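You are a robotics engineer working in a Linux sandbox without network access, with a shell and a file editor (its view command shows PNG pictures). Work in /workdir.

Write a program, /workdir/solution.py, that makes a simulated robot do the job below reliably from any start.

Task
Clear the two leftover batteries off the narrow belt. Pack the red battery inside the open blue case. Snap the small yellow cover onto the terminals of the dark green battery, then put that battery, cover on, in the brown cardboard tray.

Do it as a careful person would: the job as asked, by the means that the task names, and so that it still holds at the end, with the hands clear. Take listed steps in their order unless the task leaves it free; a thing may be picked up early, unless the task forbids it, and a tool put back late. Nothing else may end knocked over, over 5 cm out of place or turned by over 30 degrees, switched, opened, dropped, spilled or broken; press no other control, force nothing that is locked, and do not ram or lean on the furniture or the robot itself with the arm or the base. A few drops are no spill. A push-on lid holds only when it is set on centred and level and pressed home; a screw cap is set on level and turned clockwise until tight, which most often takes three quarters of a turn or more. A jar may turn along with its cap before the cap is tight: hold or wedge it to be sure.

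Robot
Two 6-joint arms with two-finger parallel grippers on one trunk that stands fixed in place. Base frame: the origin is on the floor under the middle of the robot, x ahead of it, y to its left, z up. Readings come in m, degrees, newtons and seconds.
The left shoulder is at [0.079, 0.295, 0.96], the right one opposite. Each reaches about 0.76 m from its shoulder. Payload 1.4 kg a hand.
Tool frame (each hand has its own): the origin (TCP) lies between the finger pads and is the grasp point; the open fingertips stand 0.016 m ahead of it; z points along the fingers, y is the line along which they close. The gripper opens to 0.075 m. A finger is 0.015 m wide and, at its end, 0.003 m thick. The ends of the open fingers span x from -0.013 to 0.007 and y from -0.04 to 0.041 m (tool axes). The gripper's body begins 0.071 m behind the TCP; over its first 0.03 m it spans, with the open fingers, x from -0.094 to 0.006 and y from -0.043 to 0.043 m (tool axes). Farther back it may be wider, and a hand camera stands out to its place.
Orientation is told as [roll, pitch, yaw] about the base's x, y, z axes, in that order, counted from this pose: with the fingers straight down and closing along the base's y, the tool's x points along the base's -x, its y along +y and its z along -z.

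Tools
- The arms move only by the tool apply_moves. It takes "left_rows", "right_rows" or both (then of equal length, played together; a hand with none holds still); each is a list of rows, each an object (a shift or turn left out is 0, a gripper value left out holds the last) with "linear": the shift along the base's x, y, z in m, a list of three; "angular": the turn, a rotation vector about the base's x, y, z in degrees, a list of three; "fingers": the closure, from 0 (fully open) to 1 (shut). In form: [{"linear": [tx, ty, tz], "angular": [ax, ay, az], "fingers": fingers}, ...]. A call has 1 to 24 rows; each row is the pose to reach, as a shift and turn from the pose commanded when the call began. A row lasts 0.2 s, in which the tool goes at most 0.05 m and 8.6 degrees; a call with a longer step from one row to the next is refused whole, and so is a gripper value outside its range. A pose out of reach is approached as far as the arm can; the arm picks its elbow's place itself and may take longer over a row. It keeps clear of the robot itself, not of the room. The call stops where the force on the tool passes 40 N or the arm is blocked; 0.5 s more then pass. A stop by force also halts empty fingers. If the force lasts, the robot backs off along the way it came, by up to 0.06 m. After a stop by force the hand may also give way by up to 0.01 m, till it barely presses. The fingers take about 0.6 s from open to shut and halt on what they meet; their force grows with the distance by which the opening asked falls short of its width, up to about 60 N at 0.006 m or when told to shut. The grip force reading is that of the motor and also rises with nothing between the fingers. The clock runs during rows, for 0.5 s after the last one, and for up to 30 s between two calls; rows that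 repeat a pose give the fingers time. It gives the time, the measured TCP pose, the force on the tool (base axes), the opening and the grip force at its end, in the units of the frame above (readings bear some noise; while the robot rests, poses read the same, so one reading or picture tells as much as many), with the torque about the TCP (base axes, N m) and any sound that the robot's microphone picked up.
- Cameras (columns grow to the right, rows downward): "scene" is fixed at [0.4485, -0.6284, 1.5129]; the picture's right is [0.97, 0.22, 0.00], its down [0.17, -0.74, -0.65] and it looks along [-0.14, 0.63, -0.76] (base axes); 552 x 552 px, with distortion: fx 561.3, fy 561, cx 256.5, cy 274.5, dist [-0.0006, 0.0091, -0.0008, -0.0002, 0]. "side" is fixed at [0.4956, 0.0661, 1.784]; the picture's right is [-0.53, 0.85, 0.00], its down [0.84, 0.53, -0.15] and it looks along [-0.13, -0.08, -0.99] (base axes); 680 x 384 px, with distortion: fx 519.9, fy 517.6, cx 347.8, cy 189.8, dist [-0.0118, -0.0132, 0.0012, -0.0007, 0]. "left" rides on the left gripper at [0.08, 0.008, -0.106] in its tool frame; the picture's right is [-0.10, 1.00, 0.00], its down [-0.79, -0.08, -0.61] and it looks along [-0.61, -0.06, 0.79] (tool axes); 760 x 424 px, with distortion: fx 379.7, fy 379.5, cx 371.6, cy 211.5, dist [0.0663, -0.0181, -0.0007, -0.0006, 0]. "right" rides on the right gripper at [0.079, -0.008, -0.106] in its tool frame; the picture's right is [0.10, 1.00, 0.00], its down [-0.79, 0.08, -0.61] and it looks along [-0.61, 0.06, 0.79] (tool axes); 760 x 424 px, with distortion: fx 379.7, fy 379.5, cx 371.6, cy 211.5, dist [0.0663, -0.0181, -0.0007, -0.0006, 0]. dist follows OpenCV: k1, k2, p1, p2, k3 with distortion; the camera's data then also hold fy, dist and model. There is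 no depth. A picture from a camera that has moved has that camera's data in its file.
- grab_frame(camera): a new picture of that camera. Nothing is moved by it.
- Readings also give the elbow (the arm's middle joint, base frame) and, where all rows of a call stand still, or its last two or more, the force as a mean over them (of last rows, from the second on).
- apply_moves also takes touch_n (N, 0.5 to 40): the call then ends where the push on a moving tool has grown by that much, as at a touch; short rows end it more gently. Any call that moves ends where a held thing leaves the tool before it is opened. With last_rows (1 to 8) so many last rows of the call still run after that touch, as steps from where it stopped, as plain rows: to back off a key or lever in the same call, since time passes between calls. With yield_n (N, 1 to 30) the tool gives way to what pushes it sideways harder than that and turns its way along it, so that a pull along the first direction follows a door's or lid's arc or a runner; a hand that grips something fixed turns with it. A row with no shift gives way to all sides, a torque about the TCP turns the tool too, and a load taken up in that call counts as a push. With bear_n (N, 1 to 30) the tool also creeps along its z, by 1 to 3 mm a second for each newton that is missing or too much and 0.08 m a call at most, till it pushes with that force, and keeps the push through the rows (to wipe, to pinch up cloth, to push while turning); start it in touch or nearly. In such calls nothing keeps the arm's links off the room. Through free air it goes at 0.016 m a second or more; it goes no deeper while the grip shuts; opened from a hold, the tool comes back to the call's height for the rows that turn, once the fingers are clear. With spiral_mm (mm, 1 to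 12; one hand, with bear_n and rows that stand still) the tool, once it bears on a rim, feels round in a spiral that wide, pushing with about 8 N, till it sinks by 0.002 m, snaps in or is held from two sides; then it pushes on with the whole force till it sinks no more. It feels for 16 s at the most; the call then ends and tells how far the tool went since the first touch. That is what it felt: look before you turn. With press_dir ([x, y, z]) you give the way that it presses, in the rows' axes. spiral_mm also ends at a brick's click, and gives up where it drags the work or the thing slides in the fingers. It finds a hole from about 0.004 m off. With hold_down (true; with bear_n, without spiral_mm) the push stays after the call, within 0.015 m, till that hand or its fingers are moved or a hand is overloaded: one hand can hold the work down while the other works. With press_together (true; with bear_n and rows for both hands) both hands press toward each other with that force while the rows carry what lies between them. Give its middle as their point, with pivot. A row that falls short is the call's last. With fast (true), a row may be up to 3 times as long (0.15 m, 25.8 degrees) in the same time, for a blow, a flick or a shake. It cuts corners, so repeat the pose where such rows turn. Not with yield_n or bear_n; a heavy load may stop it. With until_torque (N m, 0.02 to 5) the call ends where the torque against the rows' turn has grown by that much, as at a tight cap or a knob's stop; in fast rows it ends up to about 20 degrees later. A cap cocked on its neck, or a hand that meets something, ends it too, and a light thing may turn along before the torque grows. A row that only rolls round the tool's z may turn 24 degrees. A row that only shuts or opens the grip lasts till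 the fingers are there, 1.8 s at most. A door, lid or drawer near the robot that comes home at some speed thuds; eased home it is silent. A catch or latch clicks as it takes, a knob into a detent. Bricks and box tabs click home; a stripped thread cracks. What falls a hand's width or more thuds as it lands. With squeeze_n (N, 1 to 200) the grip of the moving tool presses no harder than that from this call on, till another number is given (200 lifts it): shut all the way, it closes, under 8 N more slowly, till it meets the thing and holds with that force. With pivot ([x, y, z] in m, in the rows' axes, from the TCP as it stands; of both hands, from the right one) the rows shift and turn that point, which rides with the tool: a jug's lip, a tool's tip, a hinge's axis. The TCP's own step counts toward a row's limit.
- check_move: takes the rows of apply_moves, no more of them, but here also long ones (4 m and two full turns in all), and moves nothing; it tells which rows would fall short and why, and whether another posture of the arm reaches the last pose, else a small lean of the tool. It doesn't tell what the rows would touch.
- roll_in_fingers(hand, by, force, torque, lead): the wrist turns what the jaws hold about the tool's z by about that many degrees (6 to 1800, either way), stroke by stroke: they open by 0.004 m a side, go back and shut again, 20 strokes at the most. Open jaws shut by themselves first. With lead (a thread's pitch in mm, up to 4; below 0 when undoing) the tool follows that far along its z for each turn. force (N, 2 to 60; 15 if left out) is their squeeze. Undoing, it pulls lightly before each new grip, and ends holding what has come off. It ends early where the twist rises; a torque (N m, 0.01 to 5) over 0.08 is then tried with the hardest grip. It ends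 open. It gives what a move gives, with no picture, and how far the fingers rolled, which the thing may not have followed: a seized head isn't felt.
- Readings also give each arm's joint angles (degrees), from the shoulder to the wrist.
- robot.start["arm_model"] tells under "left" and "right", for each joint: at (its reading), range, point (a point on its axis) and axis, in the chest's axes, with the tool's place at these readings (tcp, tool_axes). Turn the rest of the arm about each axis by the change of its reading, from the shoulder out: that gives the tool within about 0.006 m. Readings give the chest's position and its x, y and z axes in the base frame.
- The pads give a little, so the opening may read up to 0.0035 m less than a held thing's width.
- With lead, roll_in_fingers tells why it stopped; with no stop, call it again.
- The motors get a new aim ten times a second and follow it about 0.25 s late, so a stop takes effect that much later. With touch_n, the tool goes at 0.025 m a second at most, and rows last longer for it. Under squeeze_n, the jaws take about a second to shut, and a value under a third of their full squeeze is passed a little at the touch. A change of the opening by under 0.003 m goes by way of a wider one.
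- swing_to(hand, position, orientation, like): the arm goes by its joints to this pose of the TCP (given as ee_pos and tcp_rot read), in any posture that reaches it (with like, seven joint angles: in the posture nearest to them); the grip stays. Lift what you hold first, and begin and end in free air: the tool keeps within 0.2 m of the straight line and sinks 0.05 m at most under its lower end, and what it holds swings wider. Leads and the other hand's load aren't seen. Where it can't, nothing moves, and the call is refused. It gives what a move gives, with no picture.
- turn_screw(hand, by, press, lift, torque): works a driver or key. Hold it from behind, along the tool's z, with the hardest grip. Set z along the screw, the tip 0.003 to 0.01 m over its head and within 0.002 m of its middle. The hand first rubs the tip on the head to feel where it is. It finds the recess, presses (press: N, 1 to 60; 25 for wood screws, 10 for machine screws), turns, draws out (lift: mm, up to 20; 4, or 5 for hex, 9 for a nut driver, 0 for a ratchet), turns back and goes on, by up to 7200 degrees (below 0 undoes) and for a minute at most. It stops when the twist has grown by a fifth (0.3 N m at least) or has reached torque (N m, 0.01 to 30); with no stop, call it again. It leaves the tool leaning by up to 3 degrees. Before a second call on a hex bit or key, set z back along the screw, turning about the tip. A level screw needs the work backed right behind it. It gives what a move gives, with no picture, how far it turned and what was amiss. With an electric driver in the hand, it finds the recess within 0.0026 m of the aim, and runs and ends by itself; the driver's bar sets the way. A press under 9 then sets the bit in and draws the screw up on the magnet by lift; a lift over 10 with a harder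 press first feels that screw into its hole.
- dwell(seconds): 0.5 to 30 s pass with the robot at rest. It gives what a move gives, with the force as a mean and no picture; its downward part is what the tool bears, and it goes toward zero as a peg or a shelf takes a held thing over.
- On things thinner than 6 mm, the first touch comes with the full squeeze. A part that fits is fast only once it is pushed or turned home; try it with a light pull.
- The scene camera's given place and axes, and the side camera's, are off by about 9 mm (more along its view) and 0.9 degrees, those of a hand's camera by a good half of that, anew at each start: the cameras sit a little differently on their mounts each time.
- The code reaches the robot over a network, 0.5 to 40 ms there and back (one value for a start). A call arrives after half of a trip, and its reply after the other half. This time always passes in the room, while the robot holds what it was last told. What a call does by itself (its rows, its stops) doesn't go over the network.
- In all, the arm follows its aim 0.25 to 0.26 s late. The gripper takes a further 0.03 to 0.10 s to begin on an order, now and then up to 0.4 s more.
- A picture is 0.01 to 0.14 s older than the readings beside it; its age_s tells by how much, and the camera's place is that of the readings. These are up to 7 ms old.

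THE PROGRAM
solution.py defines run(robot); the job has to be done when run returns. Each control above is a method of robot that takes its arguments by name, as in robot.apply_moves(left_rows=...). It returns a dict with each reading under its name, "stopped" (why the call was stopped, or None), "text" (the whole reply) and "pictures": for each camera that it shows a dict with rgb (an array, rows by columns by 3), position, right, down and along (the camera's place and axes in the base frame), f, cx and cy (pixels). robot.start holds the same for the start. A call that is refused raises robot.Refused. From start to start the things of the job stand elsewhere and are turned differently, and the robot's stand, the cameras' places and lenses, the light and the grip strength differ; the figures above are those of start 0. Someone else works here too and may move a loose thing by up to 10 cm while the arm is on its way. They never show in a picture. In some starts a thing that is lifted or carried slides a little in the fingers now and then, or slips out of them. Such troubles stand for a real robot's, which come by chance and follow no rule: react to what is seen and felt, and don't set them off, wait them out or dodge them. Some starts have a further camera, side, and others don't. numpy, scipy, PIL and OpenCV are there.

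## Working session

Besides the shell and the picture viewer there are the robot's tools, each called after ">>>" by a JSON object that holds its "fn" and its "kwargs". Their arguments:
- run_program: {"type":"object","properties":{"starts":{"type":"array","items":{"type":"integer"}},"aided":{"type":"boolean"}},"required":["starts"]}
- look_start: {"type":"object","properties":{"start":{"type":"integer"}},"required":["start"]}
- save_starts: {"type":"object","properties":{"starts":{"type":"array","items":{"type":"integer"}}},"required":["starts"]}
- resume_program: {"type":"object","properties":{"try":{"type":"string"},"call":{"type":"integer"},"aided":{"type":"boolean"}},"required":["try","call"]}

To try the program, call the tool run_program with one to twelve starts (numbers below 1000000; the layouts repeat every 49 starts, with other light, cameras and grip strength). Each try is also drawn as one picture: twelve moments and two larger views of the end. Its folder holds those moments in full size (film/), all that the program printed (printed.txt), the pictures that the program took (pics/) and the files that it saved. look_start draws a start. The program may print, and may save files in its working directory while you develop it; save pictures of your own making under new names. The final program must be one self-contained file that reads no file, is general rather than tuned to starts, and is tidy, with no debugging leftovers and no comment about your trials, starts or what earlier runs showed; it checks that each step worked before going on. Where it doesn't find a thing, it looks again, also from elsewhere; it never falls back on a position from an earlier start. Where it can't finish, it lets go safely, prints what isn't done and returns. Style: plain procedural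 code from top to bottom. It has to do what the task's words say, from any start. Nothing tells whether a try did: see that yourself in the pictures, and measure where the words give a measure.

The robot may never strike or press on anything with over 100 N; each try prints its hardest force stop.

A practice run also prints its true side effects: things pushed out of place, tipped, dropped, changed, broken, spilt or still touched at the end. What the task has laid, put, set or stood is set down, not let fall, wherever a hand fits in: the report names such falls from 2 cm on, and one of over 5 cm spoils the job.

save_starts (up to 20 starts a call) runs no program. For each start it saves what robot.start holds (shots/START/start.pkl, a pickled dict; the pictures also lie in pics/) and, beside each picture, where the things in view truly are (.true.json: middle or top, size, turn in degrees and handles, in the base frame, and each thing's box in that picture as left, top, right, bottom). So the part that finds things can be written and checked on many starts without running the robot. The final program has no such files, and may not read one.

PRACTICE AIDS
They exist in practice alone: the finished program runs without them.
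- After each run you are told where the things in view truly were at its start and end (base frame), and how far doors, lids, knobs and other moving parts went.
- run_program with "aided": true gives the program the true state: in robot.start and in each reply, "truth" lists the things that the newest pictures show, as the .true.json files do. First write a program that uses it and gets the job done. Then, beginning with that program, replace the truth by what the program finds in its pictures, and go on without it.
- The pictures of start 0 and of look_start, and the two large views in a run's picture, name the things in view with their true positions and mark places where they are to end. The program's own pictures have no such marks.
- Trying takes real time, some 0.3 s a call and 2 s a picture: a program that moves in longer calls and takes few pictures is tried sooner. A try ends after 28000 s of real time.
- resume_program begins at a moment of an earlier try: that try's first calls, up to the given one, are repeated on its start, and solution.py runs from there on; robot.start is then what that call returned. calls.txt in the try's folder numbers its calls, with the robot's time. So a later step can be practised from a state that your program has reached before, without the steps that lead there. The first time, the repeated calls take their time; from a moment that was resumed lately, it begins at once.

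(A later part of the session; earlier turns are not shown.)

```bash
cd /workdir; cat src/c_vision.py
```

```text
# ---------------------------------------------------------------- seeing

def project(view, points):
    """The pixels of points that are given in the camera's frame."""
    depth = np.maximum(points[..., 2], 0.01)
    x, y = points[..., 0] / depth, points[..., 1] / depth
    k1, k2, p1, p2, k3 = view["dist"]
    r2 = np.minimum(x * x + y * y, 2)
    swell = 1 + r2 * (k1 + r2 * (k2 + r2 * k3)) + 2 * (p1 * y + p2 * x)
    return np.stack([view["f"] * (x * swell + p2 * r2) + view["cx"],
                     view["fy"] * (y * swell + p1 * r2) + view["cy"]], -1)


def sample(image, pixels, order=0):
    return map_coordinates(image, [pixels[..., 1], pixels[..., 0]], order=order)


def silhouette(view, pose, parts, margin=0):
    """The pixels that convex parts cover, at a pose in the camera's frame."""
    mask = np.zeros(view["rgb"].shape[:2], np.uint8)
    for part in parts:
        pixels = np.clip(project(view, carried(pose, part)), -9999, 9999)
        cv2.fillConvexPoly(mask, cv2.convexHull(pixels.round().astype(np.int32)), 1)
    return cv2.dilate(mask, np.ones((2 * margin + 1,) * 2, np.uint8)) > 0


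def finger_outlines(hand):
    return [(FINGER + Y * ARM[hand]["opening"] / 2) * [1, side, 1] for side in (1, -1)]


def past_the_hand(view):
    """The pixels that the hand does not hide."""
    parts = []
    for finger in finger_outlines(view["hand"]):
        parts += [finger[1:], np.vstack([finger[[0, 1, 6]], finger[[0, 6]] - 0.02 * Z])]
    body = prism(100, 200, -75, -71) - 0.046 * X
    return ~silhouette(view, expected(view["hand"], "fingers")[0], parts + [body], 3)


def prepare(hand, picture):
    """A picture balanced so that the belt is white, and the pixels in each thing's colour."""
    view = {"fy": picture["f"], "dist": np.zeros(5), **picture, "hand": hand}
    rgb = picture["rgb"].astype(np.float32)
    belt = grid(np.linspace(0.38, 0.8, 85), np.linspace(-0.45, 0.4, 121), [BELT_Z])
    pixels = project(view, carried(inv(camera_pose(hand)), belt))
    colours = np.stack([sample(rgb[..., channel], pixels) for channel in range(3)], -1)
    colours = np.vstack([colours[colours.min(1) > 0], rgb[::60, ::60].reshape(-1, 3) + 1])
    colours = colours[colours.min(1) >= 0.8 * np.percentile(colours.min(1), 92)]
    white = np.median(colours, 0)
    ARM[hand]["tints"].append(white / white.mean())
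    view["rgb"] = rgb / (np.median(ARM[hand]["tints"], 0) * white.mean())
    smooth = cv2.GaussianBlur(view["rgb"], (0, 0), 1.1)
    red, green, blue = cv2.split(smooth)
    hue, vivid, bright = cv2.split(cv2.cvtColor(smooth, cv2.COLOR_RGB2HSV))
    colour = view["colour"] = {
        "tray": (abs(hue - 29) < 9) & (vivid > 0.35),
        "case": (abs(hue - 217) < 12) & (vivid > 0.4),
        "cover": (abs(hue - 48) < 8) & (vivid > 0.5) & (bright > 0.15),
        "green": (abs(hue - 138) < 30) & (vivid > 0.12) & (vivid * bright > 0.035),
        "red": (red - green > np.minimum(0.028, 0.008 + 0.05 * bright)) & (blue - green > 0.3 * (green - red))
        & (red > blue - 0.01),
    }
    dark = (bright < 0.5) & ~colour["tray"] & ~colour["case"] & ~colour["green"]
    greenish = colour["green"] | (green - np.maximum(red, blue) > 0.015) & (bright < 0.7)
    view["inside"] = dict(colour, green=greenish, red=colour["red"] | dark, gap=dark, fingers=dark)
    view["belt"] = (vivid < 0.16) & (bright > 0.5) & ~colour["red"]
    view["channels"], view["mouth"] = (red, green, blue), np.zeros(dark.shape, bool)
    return view


def peer_into(view, box):
    """A container's light tints its battery: in there, all that lacks the container's colour counts as that."""
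    colour, (red, green, blue) = view["colour"], view["channels"]
    top = SHAPE[box][0][:, 2].max() / MM
    mouth = silhouette(view, expected(view["hand"], box)[0], [prism(*INSIDE[box][0] * 2 / MM, top, top)])
    lining = mouth & colour[box] & view["clear"]
    if lining.sum() < 100 + 0.4 * (mouth & view["clear"]).sum():
        return
    if box == "case":
        name, plain = "red", (blue - red < 0.45 * np.median((blue - red)[lining])) & ~colour["green"]
        view["mouth"] = mouth
    else:
        name, plain = "green", red < 1.1 * green
    colour[name][mouth] = view["inside"][name][mouth] = (plain & ~colour["cover"])[mouth]
    colour[box][mouth] &= ~plain[mouth]


def outline(view, name, pose, parts):
    """Points along a thing's rim in its own frame, the rim's way there, and the points per edge."""
    edges = []
    if name == "fingers":
        first, second = finger_outlines(view["hand"])
        for finger in (first, second[::-1]):
            edges += [(a, b, []) for a, b in zip(finger, finger[1:])]
    else:
        rays = [carried(pose, part) @ view["camera"][:3, :3].T for part in parts]
        flat = [(ray[:, :2] / np.maximum(-ray[:, 2:], MM) * 1000).astype(np.float32) for ray in rays]
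        hulls = [cv2.convexHull(corners, returnPoints=False)[:, 0] for corners in flat]
        for index in range(len(parts) if name == "cover" else 1):
            others = [project(view, carried(pose, part[hull])).astype(np.float32)
                      for part, hull in zip(parts, hulls) if part is not parts[index]]
            corners = parts[index][hulls[index]]
            edges += [(a, b, others) for a, b in zip(corners, np.roll(corners, -1, 0))]
    rows = []
    for a, b, others in edges:
        ends = carried(pose, np.array([a, b]))
        length = view["f"] * norm(np.subtract(*(ends / norm(ends, axis=1, keepdims=True))))
        if length > 6:
            count = min(int(length / 3), 40)
            points = a + np.linspace(2.5 / length, 1 - 2.5 / length, count)[:, None] * (b - a)
            for point, pixel in zip(points, project(view, carried(pose, points)).tolist()):
                if all(cv2.pointPolygonTest(other, pixel, True) < -1.5 for other in others):
                    rows.append(np.r_[point, (b - a) / norm(b - a), count])
    rows = np.reshape(rows, (-1, 7))
    if name in HOME:    # a battery's glossy side mirrors the belt when it is seen edge on
        eye, half = inv(pose)[:2, 3], parts[0][:, :2].max(0)
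        edge_on = abs((abs(eye) - half) / norm(pose[:3, 3]) - 0.11) < 0.11
        rows = rows[~(edge_on & (np.sign(eye) * rows[:, :2] > half - MM)).any(1)]
    return rows[:, :3], rows[:, 3:6], rows[:, 6]


def find_rim(view, name, signal, pixels, normals, window):
    """How far along each normal the picture shows the thing's rim, and whether it does."""
    steps = np.arange(-np.ceil(window) - 3, np.ceil(window) + 3.1, 0.5)
    line = pixels[:, None] + normals[:, None] * steps[:, None]
    beside = normals[:, None, ::-1] * [1, -1]
    profile = np.mean([sample(signal, line + side * beside, 1) for side in (-1, 0, 1)], 0)
    fall = -2 * gaussian_filter1d(profile, 1.6, axis=1, order=1)
    inside, clear = sample(view["inside"][name], line), sample(view["clear"], line)
    beyond = ~sample(view["colour"].get(name, view["inside"][name]), line)
    score = fall * (fall >= np.roll(fall, 1, 1)) * (fall >= np.roll(fall, -1, 1)) * (fall > 0.025)
    score *= (np.roll(inside, 3, 1) | np.roll(inside, 6, 1)) & np.roll(beyond, -6, 1)
    score *= np.roll(clear, 3, 1) & np.roll(clear, -3, 1) & (abs(steps) <= window)
    best = np.clip((score / (1 + (steps / window) ** 2)).argmax(1), 1, len(steps) - 2)
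    rows = np.arange(len(best))
    before, peak, after = (fall[rows, best + side] for side in (-1, 0, 1))
    between = 0.25 * (before - after) / np.minimum(before - 2 * peak + after, -1e-9)
    return steps[best] + np.clip(between, -0.5, 0.5), score[rows, best] > 0


def fit(view, name, start, doubt, window):
    """Fit a thing's outline to the picture, from a pose in the camera's frame with this covariance."""
    packed = name == "red" and sample(view["mouth"], project(view, start[None, :3, 3]))[0]
    mix, halo, roughness = RIM["packed" if packed else name]
    signal = view["rgb"] @ np.float32(mix)
    place = view["camera"] @ start
    parts = [carried(inv(place), np.maximum(carried(place, part), [-9, -9, BELT_Z + BELT_NAP]))
             for part in SHAPE.get(name, [])]
    open_to_view = unhidden(view, name)
    pose = start
    for window in np.geomspace(window, 2.5, 5 + int(window / 7)):
        points, ways, counts = outline(view, name, pose, parts)
        pixels = project(view, carried(pose, points))
        ways = project(view, carried(pose, points + 1e-5 * ways)) - pixels
        normals = ways[:, ::-1] * [-1, 1] / (norm(ways, axis=1, keepdims=True) + 1e-12)
        shown = sample(view["clear"], pixels) & sample(open_to_view, pixels - 3 * normals)
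        if shown.sum() < 8:
            return None
        points, normals, counts, pixels = points[shown], normals[shown], counts[shown], pixels[shown]
        offsets, found = find_rim(view, name, signal, pixels, normals, window)
        rim = pixels + normals * (offsets - halo)[:, None]
        blur = np.hypot(0.15, roughness * view["f"] / carried(pose, points)[:, 2])
        for scale in (0.6, 0.3, 0.2):
            poses = nudged(pose, np.vstack([np.zeros(6), 1e-6 * np.eye(6)]))
            misses = ((project(view, carried(poses, points)) - rim) * normals).sum(-1)
            miss, effect = misses[0], (misses[1:] - misses[0]) / 1e-6
            trust = found / (0.3**2 + counts * blur**2 / 2) / (1 + (miss / (scale * window + blur)) ** 2) ** 2
            weight, slope = effect * trust @ effect.T, effect * trust @ miss
            sighting = {"pose": pose, "weight": weight, "slope": slope}
            pose = nudged(pose, -inv(np.eye(6) + doubt @ weight) @ (doubt @ slope + difference(pose, start)))
    matched = found & (abs(miss) < 1 + 2 * blur)
    overlap = 1.0
    if name in view["colour"]:
        shape = silhouette(view, pose, parts) & open_to_view
        touched = np.any([patch for patch in view["patches"] if (shape & patch).sum() > 0.1 * patch.sum()], 0)
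        overlap = (shape & touched).sum() / max((shape | touched).sum(), 1)
    return dict(sighting, match=matched.mean(), overlap=overlap, score=matched.mean() * overlap, shown=shown.mean(),
                rim=rim[matched], lost=pixels[~matched])


def unhidden(view, name):
    """The pixels in which neither the hand nor another thing may stand in front of this one."""
    others = np.any([mask for other, mask in view["colour"].items() if other not in (name, "red")], 0)
    return view["clear"] & ~cv2.erode(np.uint8(others), np.ones((3, 3), np.uint8)).astype(bool)


def patches(view, name):
    """The largest patches in a thing's colour, with the holes that print and glare leave filled."""
    if name not in view["colour"]:
        return []
    mask = np.uint8(view["colour"][name] & view["clear"])
    mask = cv2.morphologyEx(mask, cv2.MORPH_OPEN, np.ones((3, 3), np.uint8))
    bridge = int(9 * MM * view["f"] / max(view["camera"][2, 3] - BELT_Z, 0.12))
    _, groups = cv2.connectedComponents(cv2.dilate(mask, np.ones((bridge, bridge), np.uint8)))
    groups *= mask
    filled = []
    for group in 1 + np.argsort(-np.bincount(groups.ravel())[1:])[:5]:
        hull = cv2.convexHull(cv2.findNonZero(np.uint8(groups == group)))
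        filled.append(cv2.fillConvexPoly(np.zeros_like(mask), hull, 1).astype(bool))
    open_to_view = unhidden(view, name) | (mask > 0)
    return [patch & open_to_view for patch in filled]


def floor_under(name, point):
    """The height of what a thing at this point would stand on."""
    for box, (half, floor) in INSIDE.items():
        if name not in INSIDE and box in ANCHOR and (abs(carried(inv(pose_of(box)), point)[0, :2]) < half).all():
            return BELT_Z + floor
    return BELT_Z


def belt_middle():
    """Roughly how far ahead the narrow belt runs, going by the things on it."""
    return np.median([pose_of(name)[0, 3] for name in ANCHOR] or [0.5])


def gap_guesses(view):
    """The pose of the longest dark slit that runs between two belts behind the things, if there is one."""
    lines = shift(grid(belt_middle() + np.arange(0, 0.2, 0.002), [0], [BELT_Z + BELT_NAP]))
    lines = lines[:, None] @ turn(Z, np.arange(-10, 11) * DEG)
    pixels = project(view, carried(inv(view["camera"]) @ lines, grid([0], np.linspace(-0.38, 0.38, 100), [0])))
    dark, belt = sample(view["inside"]["gap"] & view["clear"], pixels), sample(view["belt"], pixels)
    slit = (dark & np.roll(belt, 6, 0) & np.roll(belt, -6, 0)).sum(-1)
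    return [lines.reshape(-1, 4, 4)[gaussian_filter1d(1.0 * slit, 1.5, 0).argmax()]] if slit.max() > 15 else []


def guesses(view, name):
    """Resting poses at which a thing would cover a patch of its colour, the likeliest first."""
    eye, to_camera = view["camera"][:3, 3], inv(view["camera"])
    corners = np.vstack(SHAPE[name])
    size = np.sort(np.ptp(corners, axis=0))
    cell = norm(size) / 24
    cells = grid(np.arange(-32, 33), np.arange(-32, 33), [0]) * cell
    votes = np.float32(2 * np.any(view["patches"], 0) - 1) * unhidden(view, name)
    ranked = []
    for patch in view["patches"]:
        rows, columns = np.nonzero(patch)
        ray = view["camera"][:3, :3] @ [columns.mean() - view["cx"], rows.mean() - view["cy"], view["f"]]
        scale = (BELT_Z + size[0] / 2 - eye[2]) / min(ray[2], -1)
        middle = eye + scale * ray
        if len(rows) * scale**2 < 0.2 * size[0] * size[2] or not (0.3 < middle[0] < 0.85 and abs(middle[1]) < 0.6):
            continue
        evidence = sample(votes, project(view, carried(to_camera, middle + cells)), 1).reshape(65, 65)
        for rest in RESTS[name]:
            poses = shift(middle) @ turn(Z, np.arange(0, 180, 10) * DEG) @ rest
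            trials = []
            for pose in resting(name, poses, floor_under(name, middle)):
                rays = carried(pose, corners) - eye
                shadow = (eye + rays * (middle[2] - eye[2]) / np.minimum(rays[:, 2:], -MM) - middle) / cell
                stencil = np.zeros((65, 65), np.float32)
                cv2.fillConvexPoly(stencil, cv2.convexHull(np.int32((shadow[:, 1::-1] + 32) * 16)), 1, shift=4)
                cover = cv2.filter2D(evidence, -1, stencil, borderType=cv2.BORDER_CONSTANT)
                trials.append((cover.max(), shift(cells[cover.argmax()]) @ pose))
            scores = np.array([score for score, _ in trials])
            peaks = np.flatnonzero((scores >= np.roll(scores, 1)) & (scores > np.roll(scores, -1)))
            ranked += [trials[peak] for peak in peaks[np.argsort(-scores[peaks])[:2]]]
    return [pose for score, pose in sorted(ranked, key=lambda trial: -trial[0])[:6] if score > 30]


def standing_doubt(name):
    """How well a thing's pose is known from the mere fact that it rests somewhere."""
    tilt, height = {"green": (1.0, 0.3), "red": (1, 0.6), "cover": (0.3, 0.2), "gap": (0.02, 0.1)}.get(name, (0.3, 0.5))
    return spread(tilt, 0.05 if name == "gap" else 60, 100, height) * ([1, 1, 1, 1, 0, 1] if name == "gap" else 1)


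def search(view, name):
    """The best fit of a thing anywhere in the picture, if it is convincing."""
    known = snapshot()
    before = pose_of(name) if name in ANCHOR else UPRIGHT
    best = None
    for guess in gap_guesses(view) if name == "gap" else guesses(view, name):
        if np.trace(guess[:3, :3] @ before[:3, :3].T) < 1:
            guess = nudged(guess, np.r_[np.pi * Z, 0, 0, 0])
        believe(name, guess, standing_doubt(name) * [1, 1, 0.2, 0.1, 0.1, 1])
        pose, effect = expected(view["hand"], name)
        window = np.clip(0.1 * norm(np.ptp(SHAPE[name][0], axis=0)) * view["f"] / norm(pose[:3, 3]), 5, 20)
        sighting = fit(view, name, pose, effect @ COVARIANCE @ effect.T, window)
        usual = np.allclose(guess[2, :3], RESTS[name][0][2, :3], atol=0.1)
        elsewhere = norm(guess[:2, 3] - before[:2, 3]) > 30 * MM
        enough = 0.15 if name == "gap" else 0.45 if usual and (elsewhere or name in INSIDE) else 0.75
        if sighting and sighting["shown"] > enough:
            sighting["score"] -= 0 if usual else 0.1
            if sighting["score"] > (best["score"] if best else 0.5):
                best = dict(sighting, guess=shift(guess[:3, 3]) if name == "gap" else guess)
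    restore(known)
    return best


def follow(view, name):
    """Fit a thing near where it is expected."""
    pose, effect = expected(view["hand"], name)
    doubt = effect @ COVARIANCE @ effect.T
    window = 3 + 3 * np.sqrt(doubt[3, 3] + doubt[4, 4]) * view["f"] / norm(pose[:3, 3])
    return fit(view, name, pose, doubt, min(window, 25))


def cover_shows(view):
    """Whether the picture is yellow where the cover is expected."""
    pose = expected(view["hand"], "cover")[0]
    shape = silhouette(view, pose, SHAPE["cover"]) & view["clear"]
    about = silhouette(view, pose, SHAPE["cover"], int(2 * MM * view["f"] / norm(pose[:3, 3]))) & view["clear"]
    return view["colour"]["cover"][about].sum() > 0.4 * shape.sum() + 30


def observe(view, name):
    """Bring what is known of a thing up to date; returns the sighting that was used, if any."""
    if name == "cover" and capped() and cover_shows(view):
        return dict(match=1, overlap=1, shown=1, surprise=0, rim=[], lost=[])
    hand = view["hand"]
    view["camera"] = camera_pose(hand)
    view["patches"] = patches(view, name)
    near = follow(view, name) if name in FOUND or HOLDER.get(name) or name == "fingers" else None
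    score = near["score"] if near else 0
    if score < 0.65 and name not in ["fingers"] + load(hand):
        anywhere = search(view, name)
        if anywhere and anywhere["score"] > score + 0.15:
            if name not in FOUND or not fuse(hand, name, anywhere, 25):
                view["puzzling"] |= name in FOUND
                believe(name, anywhere["guess"], standing_doubt(name))
                fuse(hand, name, anywhere, np.inf)
                loosen(name, standing_doubt(name) * (1 - anywhere["shown"]) / 3)
                anywhere["new"] = True
            return anywhere
    if score > 0.4 and near["shown"] > 0.2:
        if fuse(hand, name, near, 25):
            return near
        view["puzzling"] = True
    return None


def note_clutter(view):
    """Count the places where the belt looks bare, and those where something unknown darkens it."""
    unexplained = view["clear"].copy()
    for name in ANCHOR:
        unexplained &= ~silhouette(view, expected(view["hand"], name)[0], SHAPE[name], 3) | (name == "gap")
    places = ROOM_CORNER + CELL * grid(*map(np.arange, ROOM_CELLS), [0])
    pixels = project(view, carried(inv(camera_pose(view["hand"])), places)).reshape(*ROOM_CELLS, 2)
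    CLUTTER[:] += sample(unexplained * np.where(view["rgb"].min(2) < 0.35, 1.0, -3.0), pixels)


def examine(hand, picture):
    """Learn all that one picture of a hand's camera tells.

    Where it contradicts what was known, the arm is suspected first, and only then the things.
    """
    view = prepare(hand, picture)
    held = load(hand)
    known = snapshot()
    for looseness in (1, 5):
        restore(known)
        forget((hand, "play"), looseness * ARM_DOUBT["play"])
        view.update(seen={}, puzzling=False, clear=np.ones(view["belt"].shape, bool), looseness=looseness)
        if held:
            loosen(held[0], looseness * SLIDE)
        else:
            view["seen"]["fingers"] = observe(view, "fingers")
        view["clear"] = past_the_hand(view)
        for name in held:
            view["seen"][name] = observe(view, name)
        for name in held:
            view["puzzling"] |= not view["seen"][name]
            view["clear"] &= ~silhouette(view, expected(hand, name)[0], SHAPE[name], 2)
        for name in SHAPE:
            if name not in held:
                view["seen"][name] = observe(view, name)
            if name in INSIDE and (view["seen"][name] or name in FOUND):
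                peer_into(view, name)
        if not view["puzzling"]:
            break
    else:
        UPSETS.append("a puzzling picture")
    FOUND.update(name for name in SHAPE if view["seen"][name])
    note_clutter(view)
    return view
```

```bash
cd /workdir; cat src/d_plan.py src/e_move.py
```

```text
# ---------------------------------------------------------------- planning

JOINT_LOW = np.array([-100, -60, -57, -176, -84, -116]) * DEG
JOINT_HIGH = np.array([100, 110, 70, -6, 84, 116]) * DEG
GAPE = 16 * MM      # how much wider than a thing the fingers open to take it
LET_GO = {"red": 7 * MM, "green": GAPE, "cover": GAPE}      # and to leave it
DETOUR = 5          # the cost of setting a thing down on the way
HOVER = {"case": 46 * MM, "tray": 90 * MM, "green": 35 * MM}   # how high over its goal a thing is brought
YAWS = turn(Z, np.arange(0, 360, 15) * DEG)


class Setback(Exception):
    """A step did not work out; the job goes on from whatever a fresh look shows."""


def hand_at(place, heading, tilt=0.0):
    return shift(place) @ turn(Z, heading) @ turn(Y, -tilt) @ FINGERS_DOWN


def joints_at(hand, tool):
    """The readings at which the tool truly has these poses."""
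    return joints_for(hand, inv(stand_error(hand)) @ tool) - joint_errors(hand)


def joint_room(joints):
    return np.minimum(joints - JOINT_LOW, JOINT_HIGH - joints).min(-1)


def within_reach(hand, tool):
    """The readings for a pose, with the tool leaning outward as far as the reach demands."""
    outward = (tool[:3, 3] - SHOULDER[hand]) * [1, 1, 0]
    leans = np.outer(np.arange(0, 60) * DEG, np.r_[np.cross(outward, Z) / norm(outward), 0, 0, 0])
    joints = joints_at(hand, nudged(tool, leans))
    return joints[np.argmax(np.minimum(joint_room(joints), 0))]


def hand_points(opening):
    """Points all over the lower side of a hand, in its tool frame."""
    points = []
    for back in np.arange(0, 80, 10):
        for x in np.linspace(-min(6 + 0.9 * back, 80), 7, 2 + back // 15):
            points += [(x, side * (opening / MM / 2 + out), 16 - back)
                       for side in (-1, 1) for out in (0, np.interp(back, [0, 28, 70], [3, 8, 25]))]
    body = grid(np.linspace(-94, 6, 7), np.linspace(-55, 55, 8), [-68])
    camera = CAMERA / MM + grid([-12, 0, 12], [-30, -15, 0, 15, 30], [-12, 12])
    return np.vstack([points, body, camera]) * MM


def free_space(*ignored):
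    """The distance from each cell of the room above the belt to the nearest thing."""
    heights = CLUTTER_HEIGHT * cv2.morphologyEx(np.float32(CLUTTER > 0), cv2.MORPH_OPEN, np.ones((7, 7)))
    for name in SHAPE:
        if name in ANCHOR and name != "gap" and name not in ignored and not HOLDER[name]:
            solids = [np.vstack([carried(pose_of(item), np.vstack(SHAPE[item])) for item in [name] + load(name)])]
            if name in INSIDE:
                solids.append(carried(pose_of(name), prism(*INSIDE[name][0] * 2 / MM, 0, 0)) * [1, 1, 0])
            for solid in solids:
                footprint = cv2.convexHull(np.int32((solid - ROOM_CORNER)[:, 1::-1] / CELL * 16))
                cv2.fillConvexPoly(heights, footprint, solid[:, 2].max() - BELT_Z, shift=4)
                cv2.polylines(heights, [footprint], True, solids[0][:, 2].max() - BELT_Z, shift=4)
    return distance_transform_edt(heights[..., None] <= np.arange(48) * CELL, CELL) - CELL / 2


def clearance(space, poses, points):
    """How near these points come to any thing, at each of the poses."""
    cells = np.rint((carried(poses, points) - ROOM_CORNER) / CELL).astype(int)
    return space[tuple(np.moveaxis(np.clip(cells, 0, np.array(space.shape) - 1), -1, 0))].min(-1)


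def awkwardness(hand, tools, opening, space):
    """A cost for working at each tool pose; endless where it is out of reach or in something's way."""
    room = np.minimum(joint_room(joints_at(hand, tools)), joint_room(joints_at(hand, raised(tools, 30 * MM))))
    cost = np.full(room.shape, np.inf)
    usable = (room > 1.5 * DEG) & (tools[..., 2, 2] < -0.3)
    tools, points = tools[usable], hand_points(opening)
    gap = np.minimum(clearance(space, tools, points),
                     carried(tools, points[points[:, 2] < -20 * MM])[..., 2].min(-1) - BELT_Z)
    tilt = -np.arcsin(tools[:, 2, 0])
    cost[usable] = (np.where(gap > 2 * MM, 12 * np.exp(-gap / (5 * MM)), np.inf)
                    + 3 * np.exp(-room[usable] / (6 * DEG)) + ((tilt - 10 * DEG) / (30 * DEG)) ** 2)
    return cost


def body_grips(name, pose):
    """The ways to take a resting thing by two sides: tool poses in its frame, and widths.

    A capped battery is taken the narrowest way only, since the fingers would else pry the cover off.
    """
    bottom, top = np.sort(carried(pose, np.vstack(SHAPE[name]))[:, 2])[[0, -1]]
    lowest = bottom + (0 if name == "cover" else 3.5 * MM)
    size, grips, widths = np.ptp(SHAPE[name][0], axis=0), [], []
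    for axis in [axis for axis in np.argsort(size) if abs(pose[2, axis]) < 0.3][:2 - len(load(name))]:
        for side, tilt in grid([0, np.pi], np.arange(-35, 61, 5) * DEG):
            heading = np.arctan2(-pose[0, axis], pose[1, axis]) + side
            tool = hand_at([*pose[:2, 3], top - 19 * MM], heading, tilt) @ shift(-8 * MM * Z)
            grips.append(inv(pose) @ raised(tool, max(lowest - carried(tool, FINGER)[:, 2].min(), 0)))
            widths.append(size[axis])
    return np.reshape(grips, (-1, 4, 4)), np.array(widths)


def rib_grips(name, pose):
    """The ways to take the cover by its rib, with the fingertips standing on its plate."""
    rib = SHAPE[name][-1]
    grips = np.array([hand_at(0 * Z, heading, tilt) @ shift([-3 * MM * np.sign(tilt), 0, -13 * MM])
                      for heading, tilt in grid([0, np.pi], np.arange(-30, 46, 5) * DEG)])
    grips = raised(grips, rib[:, 2].min() - carried(grips, FINGER)[..., 2].min(-1, keepdims=True))
    return grips, np.full(len(grips), np.ptp(rib[:, 1]))


def handling(poses, grips, widths, space, gape=GAPE):
    """The cost, by hand, pose and grip, of taking or leaving a thing at these poses."""
    cost = np.zeros((len(HANDS), len(poses), len(grips)))
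    for index, hand in enumerate(HANDS):
        for width in set(widths):
            tools = poses[:, None] @ grips[widths == width]
            cost[index][:, widths == width] = awkwardness(hand, tools, width + gape, space)
    return cost + (widths / (45 * MM)) ** 2


def taking_cost(name, ways, space):
    """The cost, by hand and grip, of taking a thing from where it is, with the camera's view of it free."""
    pose = pose_of(name)
    eyes = raised(pose @ ways[0], 20 * MM) @ shift(CAMERA)
    sight = clearance(space, np.eye(4), np.linspace(pose[:3, 3], eyes[:, :3, 3], 60, axis=1))
    return handling(pose[None], *ways, space)[:, 0] + 20 * (sight < 5 * MM)


def cheapest(poses, costs, count=240):
    order = np.argsort(costs)[:count]
    return poses[order], costs[order]


def belt_spots(name, rest):
    """Poses on the narrow belt, and a cost for crowding other things or the belt's edge there."""
    behind = pose_of("gap")[0, 3]
    places = grid(behind - np.arange(0.03, 0.16, 0.025), np.arange(-0.24, 0.25, 0.03), [0])
    poses = resting(name, (shift(places)[:, None] @ YAWS @ rest).reshape(-1, 4, 4), BELT_Z)
    gap = clearance(free_space(name), shift(poses[:, :3, 3] * [1, 1, 0]), np.zeros((1, 3)))
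    edge = np.exp((behind - 0.155 - poses[:, 0, 3]) / 0.02)
    return poses[gap > 38 * MM], (8 * np.exp(-gap / (20 * MM)) + 0.5 * edge)[gap > 38 * MM]


def berths(name, rest):
    """Poses in a battery's container, and a cost for coming near its walls."""
    box = HOME[name]
    half, floor = INSIDE[box]
    places = grid(*(np.linspace(-1, 1, 5)[:, None] * (half - 22 * MM)).T * 0.85, [0])
    poses = (shift(places)[:, None] @ YAWS @ rest).reshape(-1, 4, 4)
    gap = (half - abs(carried(poses, np.vstack(SHAPE[name]))[..., :2])).min((1, 2))
    heading = np.arctan2(pose_of(box)[1, 0], pose_of(box)[0, 0])
    poses = resting(name, shift(pose_of(box)[:3, 3]) @ turn(Z, heading) @ poses, BELT_Z + floor)
    return poses[gap > 4 * MM], 12 * np.exp(-gap[gap > 4 * MM] / (0.15 * half[1]))


def seats(batteries):
    """The cover's two poses on the green battery, for each pose of that."""
    return (batteries[..., None, :, :] @ turn(Z, np.array([0, np.pi])) @ SEAT).reshape(-1, 4, 4)


def capping_cost(batteries, *gone):
    """The cost of bringing the cover onto the green battery if that stands at these poses."""
    ways = rib_grips("cover", pose_of("cover"))
    cost = taking_cost("cover", ways, free_space("cover", *gone))[:, None]
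    cost = cost + 2 * handling(seats(batteries), *ways, free_space("cover", "green"))
    return cost.min((0, 2)).reshape(-1, 2).min(1)


def onward_cost(name, poses, goals, goal_costs):
    """The cost of bringing a thing in one go from each of these poses to the best goal."""
    ways, space = body_grips(name, poses[0]), free_space(name)
    leaving = (handling(goals, *ways, space, LET_GO[name]) + goal_costs[:, None]).min(1, keepdims=True)
    return (handling(poses, *ways, space) + leaving).min((0, 2))


def turning_cost(tools):
    """A slight preference, by hand, for tool poses that the hand is already over."""
    misses = np.array([difference(tools, tool_pose(hand)) for hand in HANDS])
    return 1 - np.exp(-norm(misses[..., :3], axis=-1) / (12 * DEG) - norm(misses[..., 3:5], axis=-1) / (20 * MM))


def best_grip(name, ways, goals, goal_costs):
    """The cost, hand, grip and width of the best way to take a thing to one of the goals."""
    pose = pose_of(name)
    grips, widths = ways(name, pose)
    cost = taking_cost(name, (grips, widths), free_space(name, HOLDER[name])) + turning_cost(pose @ grips)
    space = free_space(name, "green") if ways is rib_grips else free_space(name)
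    cost += (handling(goals, grips, widths, space, LET_GO[name]) + goal_costs[:, None]).min(1)
    hand, grip = np.unravel_index(cost.argmin(), cost.shape)
    return cost.min(), HANDS[hand], grips[grip], widths[grip]


def best_goal(hand, name, goals, goal_costs, space):
    """The goal at which the hand can best leave what it holds."""
    grip = inv(pose_of(name)) @ tool_pose(hand)
    cost = goal_costs + awkwardness(hand, goals @ grip, ARM[hand]["opening"] + LET_GO[name], space)
    cost += turning_cost(goals @ grip)[HANDS.index(hand)]
    if cost.min() == np.inf:
        raise Setback(f"the {hand} hand reaches no place for the {WORDS[name]}")
    return goals[cost.argmin()]


def route(hand, goal):
    """Joint angles up from here, across and down to the goal, no higher than is needed."""
    start, space = tool_pose(hand), free_space()
    points = np.vstack([hand_points(ARM[hand]["opening"])] + [
        carried(inv(start) @ pose_of(name), np.vstack(SHAPE[name])) for name in load(hand)])
    for height in np.arange(min(start[2, 3], goal[2, 3], BELT_Z + 0.17), BELT_Z + 0.18, 0.01):
        def lifted(tool):
            return within_reach(hand, raised(tool, max(height - tool[2, 3], 0)))
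        across = np.linspace(lifted(start), lifted(goal), 9) + joint_errors(hand)
        across = np.array([lifted(tool) for tool in stand_error(hand) @ frames(hand, across)[-1]])
        swept = frames(hand, np.linspace(across[:-1], across[1:], 5) + joint_errors(hand))[-1]
        if clearance(space, stand_error(hand) @ swept, points).min() > 14 * MM:
            break
    return [*across, within_reach(hand, goal)]


# ---------------------------------------------------------------- moving

PARKED = {"left": hand_at([0.3, 0.36, 0.98], 0), "right": hand_at([0.3, -0.36, 0.98], 0)}


def play(robot, hand, rows, **options):
    reply = robot.apply_moves(**{hand + "_rows": rows}, **options)
    take_readings(reply)
    if reply["stopped"] or "out of reach" in reply["text"]:
        for arm in ARM.values() if reply["stopped"] else [ARM[hand]]:
            arm["aim"] = arm["joints"]
        ARM[hand]["stopped"] = True
        raise Setback(reply["stopped"] or f"the {hand} arm fell short")


def command(robot, hand, aims, stride, pause=1):
    """Lead the commanded pose through these joint angles, by at most stride a row."""
    arm = ARM[hand]
    aims = np.vstack([arm["aim"], aims])
    aims = np.linspace(aims[:-1], aims[1:], 6, axis=1).reshape(-1, 6)
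    tools = frames(hand, aims)[-1]
    steps = difference(tools[1:], tools[:-1])
    rows = np.r_[0, np.cumsum(np.maximum(norm(steps[:, 3:], axis=1) / stride, norm(steps[:, :3], axis=1) / (7 * DEG)))]
    marks = np.r_[np.linspace(0, rows[-1], int(rows[-1]) + 2)[1:], np.full(pause, rows[-1])]
    aims = np.transpose([np.interp(marks, rows, angles) for angles in aims.T])
    for first in range(0, len(aims), 24):
        steps = difference(frames(hand, aims[first:first + 24])[-1], frames(hand, arm["aim"])[-1])
        play(robot, hand, [{"linear": step[3:].tolist(), "angular": (step[:3] / DEG).tolist()} for step in steps])
        arm["aim"] = aims[first + len(steps) - 1]


def drive(robot, hand, path, stride, pause=1):
    """Bring the joints along a path, commanding them ahead by as much as friction holds them back."""
    arm = ARM[hand]
    if joint_room(np.array(path)).min() < -1.5 * DEG:
        raise Setback(f"the {hand} arm cannot reach that far")
    path = np.vstack([arm["joints"], path])
    lead, aims = arm["aim"] - arm["joints"], []
    for joints, step in zip(path[1:], np.diff(path, axis=0)):
        slack = np.maximum(FRICTION_LAG - np.sign(step) * (lead + DROOP), 0)
        lead = lead + np.sign(step) * slack * (1 - np.exp(-abs(step) / FRICTION_LAG))
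        aims.append(joints + lead)
    command(robot, hand, aims, stride, pause)


def straight(robot, hand, goal):
    start = tool_pose(hand)
    step = difference(goal, start)
    parts = np.linspace(0, 1, 2 + int(norm(step[3:]) / (4 * MM)))[1:]
    drive(robot, hand, [within_reach(hand, nudged(start, part * step)) for part in parts], 10 * MM)


def lift(robot, hand, height):
    straight(robot, hand, raised(tool_pose(hand), height))


def travel(robot, hand, goal):
    """Go to a pose in free air, with the other hand out of the way."""
    for other in HANDS:
        if other != hand:
            park(robot, other)
    drive(robot, hand, route(hand, goal), (20 if load(hand) else 30) * MM, 2)


def park(robot, hand):
    if norm(difference(PARKED[hand], tool_pose(hand))[3:]) > 50 * MM:
        drive(robot, hand, route(hand, PARKED[hand]), 30 * MM)


def steer(robot, hand, step):
    """Turn and shift the tool a little. The elbow rests, so that each other joint has a direction of its own."""
    joints = ARM[hand]["joints"]
    tools = frames(hand, joints + joint_errors(hand) + 1e-6 * np.diag([1, 1, 0, 1, 1, 1]))[-1]
    worth = np.array([0.02, 0.02, 0.02, 1, 1, 1])
    change = np.linalg.lstsq((difference(tools, tools[2]) * worth).T / 1e-6, step * worth, rcond=1e-6)[0]
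    drive(robot, hand, [joints + change], 4 * MM)


def press(robot, hand, force):
    """Bear straight down with about this force, and with none to the sides."""
    poses = frames(hand, ARM[hand]["joints"] + joint_errors(hand))
    lead = torques(poses, (poses[-1] @ shift(20 * MM * Z))[:3, 3], -force * Z) / STIFFNESS
    lead[1] += FRICTION_LAG[1] * (force > 0)
    command(robot, hand, [ARM[hand]["joints"] + lead], 6 * MM)


def lower_to(robot, hand, goal, tolerance):
    """Come down to a pose inside a funnel, unless the shoulder's lag tells that something bears the hand."""
    if tool_pose(hand)[2, 3] - goal[2, 3] > 13 * MM:
        straight(robot, hand, raised(goal, 5 * MM))
    for _ in range(20):
        miss = difference(goal, tool_pose(hand))
        aside, above = norm(miss[3:5]), -miss[5]
        if aside < tolerance and above < tolerance or ARM[hand]["aim"][1] - ARM[hand]["joints"][1] > 1.6 * DEG:
            return
        sink = np.clip(0.7 * above - 2 * max(aside - tolerance, 0), 0, 5 * MM)
        steer(robot, hand, np.r_[0.4 * miss[:3], 0.7 * miss[3:5], -sink])


def touch_down(robot, hand, goal):
    """Creep down, over a goal, till the hand sinks no further under a light push."""
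    force = 0
    for _ in range(40):
        before = tool_pose(hand)
        if force:
            press(robot, hand, force)
        else:
            steer(robot, hand, np.r_[0, 0, 0, np.clip(0.6 * difference(goal, before)[3:5], -MM, MM), -1.5 * MM])
        force = force + 1 if before[2, 3] - tool_pose(hand)[2, 3] < (0.5 + 0.3 * force) * MM else 0
        if force > 2:
            return
    raise Setback(f"the {hand} hand feels nothing under it")


def set_fingers(robot, hand, opening):
    if abs(opening - ARM[hand]["opening"]) > 2 * MM:
        play(robot, hand, [{"fingers": float(np.clip(1 - opening / FULL_OPENING, 0, 1))}] * 3, squeeze_n=45)
```

```bash
cd /workdir; cat src/f_job.py; cat dev/foot.py; cat dev/mk.py; cat dev/ed.py
```

```text
# ---------------------------------------------------------------- looking about

def look(robot, hand):
    """Take a picture; returns the things that it shows."""
    view = examine(hand, robot.grab_frame(camera=hand)["pictures"][hand])
    return {name for name in SHAPE if view["seen"][name]}


def look_at(robot, point, swing=0.0):
    """Look at a point of the belt, from a side that is swung this far off the arm's direction."""
    hand = max(HANDS, key=lambda hand: len(load(hand)) + SHOULDER[hand][1] * point[1])
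    heading = np.arctan2(point[1] - SHOULDER[hand][1], point[0] - SHOULDER[hand][0]) + swing
    place = np.r_[point[:2], BELT_Z + 0.155] - 0.11 * turn(Z, heading)[:3, 0]
    if joint_room(within_reach(hand, hand_at(place, heading))) >= 0:
        travel(robot, hand, hand_at(place, heading))
        if not load(hand):
            set_fingers(robot, hand, FULL_OPENING)
        look(robot, hand)


def survey(robot):
    """Look along the belt with both hands, taking little for granted."""
    FOUND.clear()
    UPSETS.clear()
    for hand in HANDS:
        loosen((hand, "offset"), ARM_DOUBT["offset"])
    for y in (-0.08, -0.28, 0.26, 0.06):
        look_at(robot, (belt_middle(), y))


def find(robot, *names):
    """Look for things that are not found: first where they were, then all along the belt."""
    for name in names:
        views = [(pose_of(name)[:2, 3], swing) for swing in (0, 50, -50)] if name in ANCHOR else []
        for x, swing in [(0.48, 0), (0.58, 30), (0.42, -30), (0.68, 0)]:
            views += [((x, y), swing) for y in (0.35, 0.2, 0.05, -0.05, -0.2, -0.38)]
        for point, swing in views:
            if name not in FOUND:
                look_at(robot, point, swing * DEG)
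        if name not in FOUND:
            raise Setback(f"the {WORDS[name]} is nowhere to be seen")


def check(robot, hand, *names):
    """Look at things that should be right in front of the hand; returns whether they are."""
    FOUND.difference_update(set(names) - look(robot, hand))
    return FOUND.issuperset(names)


def is_over(hand, goal):
    miss = difference(goal, tool_pose(hand))
    return norm(miss[3:5]) < 9 * MM and norm(miss[:3]) < 9 * DEG


def upright(name):
    return pose_of(name)[2, 2] > np.cos(12 * DEG)


def at_home(name):
    """Whether a battery is known to lie on the floor of its container."""
    if not FOUND.issuperset([name, HOME[name]]) or HOLDER[name]:
        return False
    corners = carried(pose_of(name), np.vstack(SHAPE[name]))
    half, floor = INSIDE[HOME[name]]
    within = abs(carried(inv(pose_of(HOME[name])), corners)[:, :2]) < half + 3 * MM
    return within.all() and corners[:, 2].min() < BELT_Z + floor + 5 * MM


# ---------------------------------------------------------------- taking and leaving

def grasp(robot, name, ways, goals):
    """Take hold of a thing in a way that suits one of its goals; returns the hand."""
    planned = pose_of(name)
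    for _ in range(5):
        cost, hand, grip, width = best_grip(name, ways, *goals())
        if cost == np.inf:
            raise Setback(f"no hand gets at the {WORDS[name]}")
        hover = raised(pose_of(name) @ grip, 40 * MM)
        if is_over(hand, hover) and abs(tool_pose(hand)[2, 3] - hover[2, 3]) < 15 * MM:
            break
        travel(robot, hand, hover)
        if not check(robot, hand, name) or norm(difference(pose_of(name), planned)[3:]) > 25 * MM:
            raise Setback(f"the {WORDS[name]} is not where it was")
    else:
        raise Setback(f"the {hand} hand does not settle over the {WORDS[name]}")
    set_fingers(robot, hand, 9 * MM if ways is rib_grips else width + GAPE)
    for height in (19 * MM, 10 * MM) if name == "cover" else (26 * MM if upright(name) else 16 * MM, 0):
        lower_to(robot, hand, raised(pose_of(name) @ grip, height), 1.2 * MM + height / 20)
        if not check(robot, hand, name) and height or not is_over(hand, pose_of(name) @ grip):
            raise Setback(f"the {WORDS[name]} has moved")
    if name == "cover":
        lower_to(robot, hand, raised(pose_of(name) @ grip, 8 * MM), MM)
        touch_down(robot, hand, pose_of(name) @ grip)
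    set_fingers(robot, hand, 0)
    if not max(width - 4 * MM, 0.8 * MM) < ARM[hand]["opening"] < 1.05 * width + 2 * MM:
        set_fingers(robot, hand, max(width, ARM[hand]["opening"]) + GAPE)
        FOUND.discard(name)
        raise Setback(f"the fingers have missed the {WORDS[name]}")
    held = inv(tool_pose(hand)) @ pose_of(name)
    across = held[:3, :3] @ np.rint(held[1, :3])
    held = nudged(held, np.r_[np.cross(across, Y), -held[1, 3] * Y])
    believe(name, tool_pose(hand) @ held, spread(1, 1, 0.7, 0.7), hand)
    press(robot, hand, 0)
    return hand


def feel_load(hand):
    if ARM[hand]["opening"] < 0.8 * MM:
        raise Setback(f"the {WORDS[load(hand)[0]]} has slipped out")


def bearing(hand, name, pose):
    """The tool's pose at which the held thing has this one."""
    return pose @ inv(pose_of(name)) @ tool_pose(hand)


def carry(robot, hand, name, goals, landmark):
    """Lift a held thing and bring it over the best of its goals, which may go by a landmark; returns that goal."""
    lift(robot, hand, 22 * MM)
    feel_load(hand)
    look(robot, hand)
    looked = False
    for _ in range(6):
        find(robot, landmark)
        goal = best_goal(hand, name, *goals(), free_space(*{landmark} - set(INSIDE)))
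        on_belt = goal[2, 3] < resting(name, goal, BELT_Z + MM)[2, 3]
        height = 20 * MM if on_belt else HOVER[landmark]
        if looked and is_over(hand, bearing(hand, name, goal)):
            return goal
        travel(robot, hand, bearing(hand, name, raised(goal, height)))
        feel_load(hand)
        looked = check(robot, hand, *[] if on_belt else [landmark])
    raise Setback(f"the {WORDS[landmark]} is never where it was")


def put(robot, hand, name, goals, landmark):
    """Set a held thing down at one of its goals, draw back and see where it stands."""
    goal = carry(robot, hand, name, goals, landmark)
    lower_to(robot, hand, bearing(hand, name, raised(goal, 12 * MM)), 2.5 * MM)
    look(robot, hand)
    lower_to(robot, hand, bearing(hand, name, raised(goal, 5 * MM)), 2 * MM)
    touch_down(robot, hand, bearing(hand, name, goal))
    feel_load(hand)
    if pose_of(name)[2, 3] - goal[2, 3] > 8 * MM:
        raise Setback(f"something is in the way of the {WORDS[name]}")
    press(robot, hand, 0)
    set_fingers(robot, hand, ARM[hand]["opening"] + LET_GO[name])
    believe(name, nudged(goal, difference(pose_of(name), goal) * [0, 0, 1, 1, 1, 0]), spread(1, 3, 2, 0.7))
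    lift(robot, hand, 45 * MM)
    check(robot, hand, name, *load(name))


def move(robot, name, goals, landmark):
    """Bring a thing to one of its goals or, where no hand reaches both ends well, a stage nearer."""
    direct = best_grip(name, body_grips, *goals())[0]
    if direct > DETOUR + goals()[1].min() + 1:
        poses, costs = belt_spots(name, levelled(pose_of(name)))
        stages = cheapest(poses, DETOUR + costs + onward_cost(name, poses, *goals()))
        if best_grip(name, body_grips, *stages)[0] < direct:
            goals, landmark = lambda: stages, name
    put(robot, grasp(robot, name, body_grips, goals), name, goals, landmark)


def snap_on(robot):
    """Take the cover by its rib and press it onto the green battery till it snaps."""
    def goals():
        return seats(pose_of("green")), np.full(2, 0 if upright("green") else np.inf)

    def seat():
        return min(goals()[0], key=lambda pose: norm(difference(pose, pose_of("cover"))))
    hand = grasp(robot, "cover", rib_grips, goals)
    for _ in range(4):
        if snapped():
            break
        carry(robot, hand, "cover", goals, "green")
        for height in (20 * MM, 10 * MM):
            lower_to(robot, hand, bearing(hand, "cover", raised(seat(), height)), 1.5 * MM)
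            if not check(robot, hand, "green") or not is_over(hand, bearing(hand, "cover", seat())):
                break
        else:
            lower_to(robot, hand, bearing(hand, "cover", raised(seat(), 4 * MM)), 0.7 * MM)
            touch_down(robot, hand, bearing(hand, "cover", seat()))
            for force in (4, 8, 0):
                press(robot, hand, force)
            loosen("green", spread(0.5, 3, 2, 0))
    if not snapped():
        raise Setback("the cover does not snap on")
    set_fingers(robot, hand, 32 * MM)
    believe("cover", seat(), spread(2, 3, 0.7, 0.5), "green")
    lift(robot, hand, 25 * MM)
    check(robot, hand, "green", "cover")


# ---------------------------------------------------------------- the job

def deliver(robot, name):
    """One go at putting a battery in its container."""
    move(robot, name, lambda: berths(name, levelled(pose_of(name))), HOME[name])


def cap(robot, name):
    """One go at capping the battery, or at setting things out for that."""
    here = capping_cost(pose_of(name), HOLDER["cover"])[0] if upright(name) else np.inf
    if here > 3 and not load(name):
        poses, costs = belt_spots(name, UPRIGHT)
        poses, costs = cheapest(poses, costs + capping_cost(poses, name))
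        if costs[0] + 2.5 < here:
            costs += np.minimum(onward_cost(name, poses, *berths(name, UPRIGHT)), DETOUR)
            return move(robot, name, lambda: (poses, costs), name)
    snap_on(robot)


def free_hands(robot):
    """Draw back after a setback, and set down on the belt whatever is still held."""
    for hand in HANDS:
        arm = ARM[hand]
        for name in load(hand)[:1]:
            if arm["opening"] < 0.8 * MM:
                believe(name, resting(name, pose_of(name), BELT_Z), standing_doubt(name))
                FOUND.difference_update([name] + load(name))
        if tool_pose(hand)[2, 3] < BELT_Z + 0.11:
            press(robot, hand, 0)
            lift(robot, hand, 10 * MM if load(hand) else 45 * MM)
        if arm["stopped"]:
            arm["stopped"] = False
            reply = robot.dwell(seconds=0.5)
            take_readings(robot.swing_to(hand=hand, position=reply[hand + "_ee_pos"], orientation=reply[hand + "_tcp_rot"],
                                         like=reply[hand + "_joint angles"]))
            arm["aim"] = joints_for(hand, read_pose(reply, hand))
        for name in load(hand)[:1]:
            put(robot, hand, name, lambda: belt_spots(name, levelled(pose_of(name))), name)


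def undone():
    """The steps that are still to do, in their order."""
    steps = [(at_home("red"), deliver, "red", "the red battery is not packed in the case"),
             (capped() and "cover" in FOUND, cap, "green", "the cover is not on the green battery"),
             (at_home("green"), deliver, "green", "the green battery is not in the tray")]
    return [step for done, *step in steps if not done]


def run(robot):
    begin(robot.start)
    for hand in HANDS:
        examine(hand, robot.start["pictures"][hand])
    surveyed, troubled = False, False
    for _ in range(16):
        try:
            if troubled:
                free_hands(robot)
            troubled = False
            if len(UPSETS) > 2 or not surveyed:
                survey(robot)
                surveyed = True
            find(robot, *SHAPE)
            if not undone():
                break
            step, name, _ = undone()[0]
            step(robot, name)
        except (Setback, robot.Refused) as setback:
            print("Setback:", setback)
            UPSETS.append(setback)
            troubled = True
    if troubled:
        free_hands(robot)
    for hand in HANDS:
        park(robot, hand)
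    for _, _, words in undone():
        print("Not done:", words)


# ==== development logging ====
import pickle as _pk, time as _tm, traceback as _tb
np.set_printoptions(precision=1, suppress=True, linewidth=200)
_MAXPICS = 85; _LOG = []; _TXT = []; _SUM = []; _print = print
def print(*a):
    l = ' '.join(map(str, a)); _TXT.append(l)
    if any(w in l for w in ('deliver ->','cap ->','survey ->')): _SUM.append(l.replace(' ->','').replace('deliver ','').replace(' left ',':').replace(' upsets ',':'))
    if not l.lstrip().startswith('#') or "['" in l and 'stopped' not in l and 'heard: snap\'' not in l: _print(('#%d ' % len(_LOG) if '#' not in l[:5] else '') + l.strip()[-600:])
class _Tap:
    def __init__(s, r): s.r = r; s.start = r.start; s.Refused = r.Refused; s.truth = {}; s.last = r.start
    def __getattr__(s, n):
        def f(**k):
            if sum(x[0] == 'grab_frame' for x in _LOG) > _MAXPICS: raise RuntimeError('picture budget')
            o = getattr(s.r, n)(**k)
            if n == 'grab_frame':
                s.truth = {t['name']: t for t in o.get('truth') or [] if 'centre' in t}
                _LOG.append((n, k, dict(o, pictures={c: {a: b for a, b in p.items() if a != 'rgb'} for c, p in o['pictures'].items()}), _pk.dumps((snapshot(), ARM, FOUND, np.int16(CLUTTER)))))
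            else:
                s.last = o; _LOG.append((n, k, dict(o), {h: ARM[h]['aim'].copy() for h in ARM}))
                extra = [l for l in o['text'].split('\n') if not l.startswith(('left_', 'right_', 'time', 'chest', 'right joints allow', 'left joints allow'))]
                if extra: print('   #%d' % len(_LOG), extra)
            return o
        return f
_examine = examine
def examine(hand, picture):
    c0 = tool_pose(hand); v = _examine(hand, picture)
    print('   #%d' % len(_LOG), hand[0], difference(tool_pose(hand), c0)[3:] * 1e3, ('LOOSE ' if v['looseness'] > 1 else '') + ' '.join('%s %.0f,%.0f/%.0f s%.0f%s' % (n[:3], s['match'] * 100, s['overlap'] * 100, s['shown'] * 100, s['surprise'], ' NEW' if s.get('new') else '*' if 'guess' in s else '') for n, s in v['seen'].items() if s and n != 'fingers'))
    return v
_N={'cover':'terminal cover','green':'used battery','red':'block battery','case':'battery case','tray':'shipping tray'}
def _p(T): return '(%.3f %.3f %.3f h%.0f t%.0f)'%(*T[:3,3],np.degrees(np.arctan2(-T[0,1],T[1,1])),-np.degrees(np.arcsin(T[2,0])))
def _wrap(n,before=None,after=None):
    g=globals()[n]
    def f(*a,**k):
        if before: print('#%d'%len(_LOG),n,before(*a,**k))
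        r=g(*a,**k)
        if after: print('#%d'%len(_LOG),n,'->',after(r,*a,**k))
        return r
    globals()[n]=f
_wrap('best_grip',after=lambda r,name,*a:'%s %.1f %s w%.0f %s'%(name,r[0],r[1],r[3]*1e3,_p(pose_of(name)@r[2])))
_wrap('best_goal',after=lambda r,hand,name,*a:_p(bearing(hand,name,r)))
_m=lambda r,robot,hand,goal,*a:'%s tilt %.1f lag %.1f Fz %s'%(difference(tool_pose(hand),goal)[3:]*1e3,norm(difference(tool_pose(hand),goal)[:3])/DEG,(ARM[hand]['aim']-ARM[hand]['joints'])[1]/DEG,robot.last[hand+'_ft_force'][2])
_wrap('lower_to',after=_m);_wrap('touch_down',after=_m)
_wrap('grasp',after=lambda r,robot,name,*a:'opening %.1f'%(ARM[r]['opening']*1e3))
_wrap('deliver',after=lambda r,robot,name:'%s left %d'%(name,len(undone())));_wrap('cap',after=lambda r,*a:'left %d'%len(undone()));_wrap('survey',after=lambda r,*a:'upsets %d'%len(UPSETS))
_run = run
def run(robot):
    t = _tm.process_time()
    try: _run(_Tap(robot))
    except Exception as e: print(' < '.join('%s:%d' % (f.name, f.lineno) for f in _tb.extract_tb(e.__traceback__)[::-1] if f.name != 'f'), repr(e))
    _print(*_SUM, '| calls', len(_LOG), 'pics', sum(x[0] == 'grab_frame' for x in _LOG), 'cpu %.0f' % (_tm.process_time() - t))
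    if 'offline' not in robot.start: _pk.dump((dict(robot.start), _LOG), open('log.pkl', 'wb'))
    open('trace.txt', 'w').write('\n'.join(_TXT) + '\n')
import sys,glob
src=''.join(open(f).read() for f in sorted(glob.glob('/workdir/src/[a-z]_*.py')))
for f in sys.argv[1:]: src+=open(f).read()
open('/workdir/solution.py','w').write(src.rstrip()+'\n');compile(src,'s','exec');print(src.count('\n'),'lines')
import dis,builtins,types
g={};code=compile(src,'s','exec');exec(code,g);used=set()
def walk(c):
    for i in dis.get_instructions(c):
        if i.opname in('LOAD_GLOBAL','LOAD_NAME'):
            used.add(i.argval)
            if i.argval not in g and not hasattr(builtins,i.argval): print('UNDEFINED',i.argval,c.co_name)
    for k in c.co_consts:
        if isinstance(k,types.CodeType): walk(k)
walk(code);print('unused',[n for n in g if n not in used and n[:2]!='__' and n!='run'])
def sub(f,a,b):
    f=f if '/' in f else '/workdir/src/'+f
    s=open(f).read();assert s.count(a)==1,(f,a,s.count(a));open(f,'w').write(s.replace(a,b))
```

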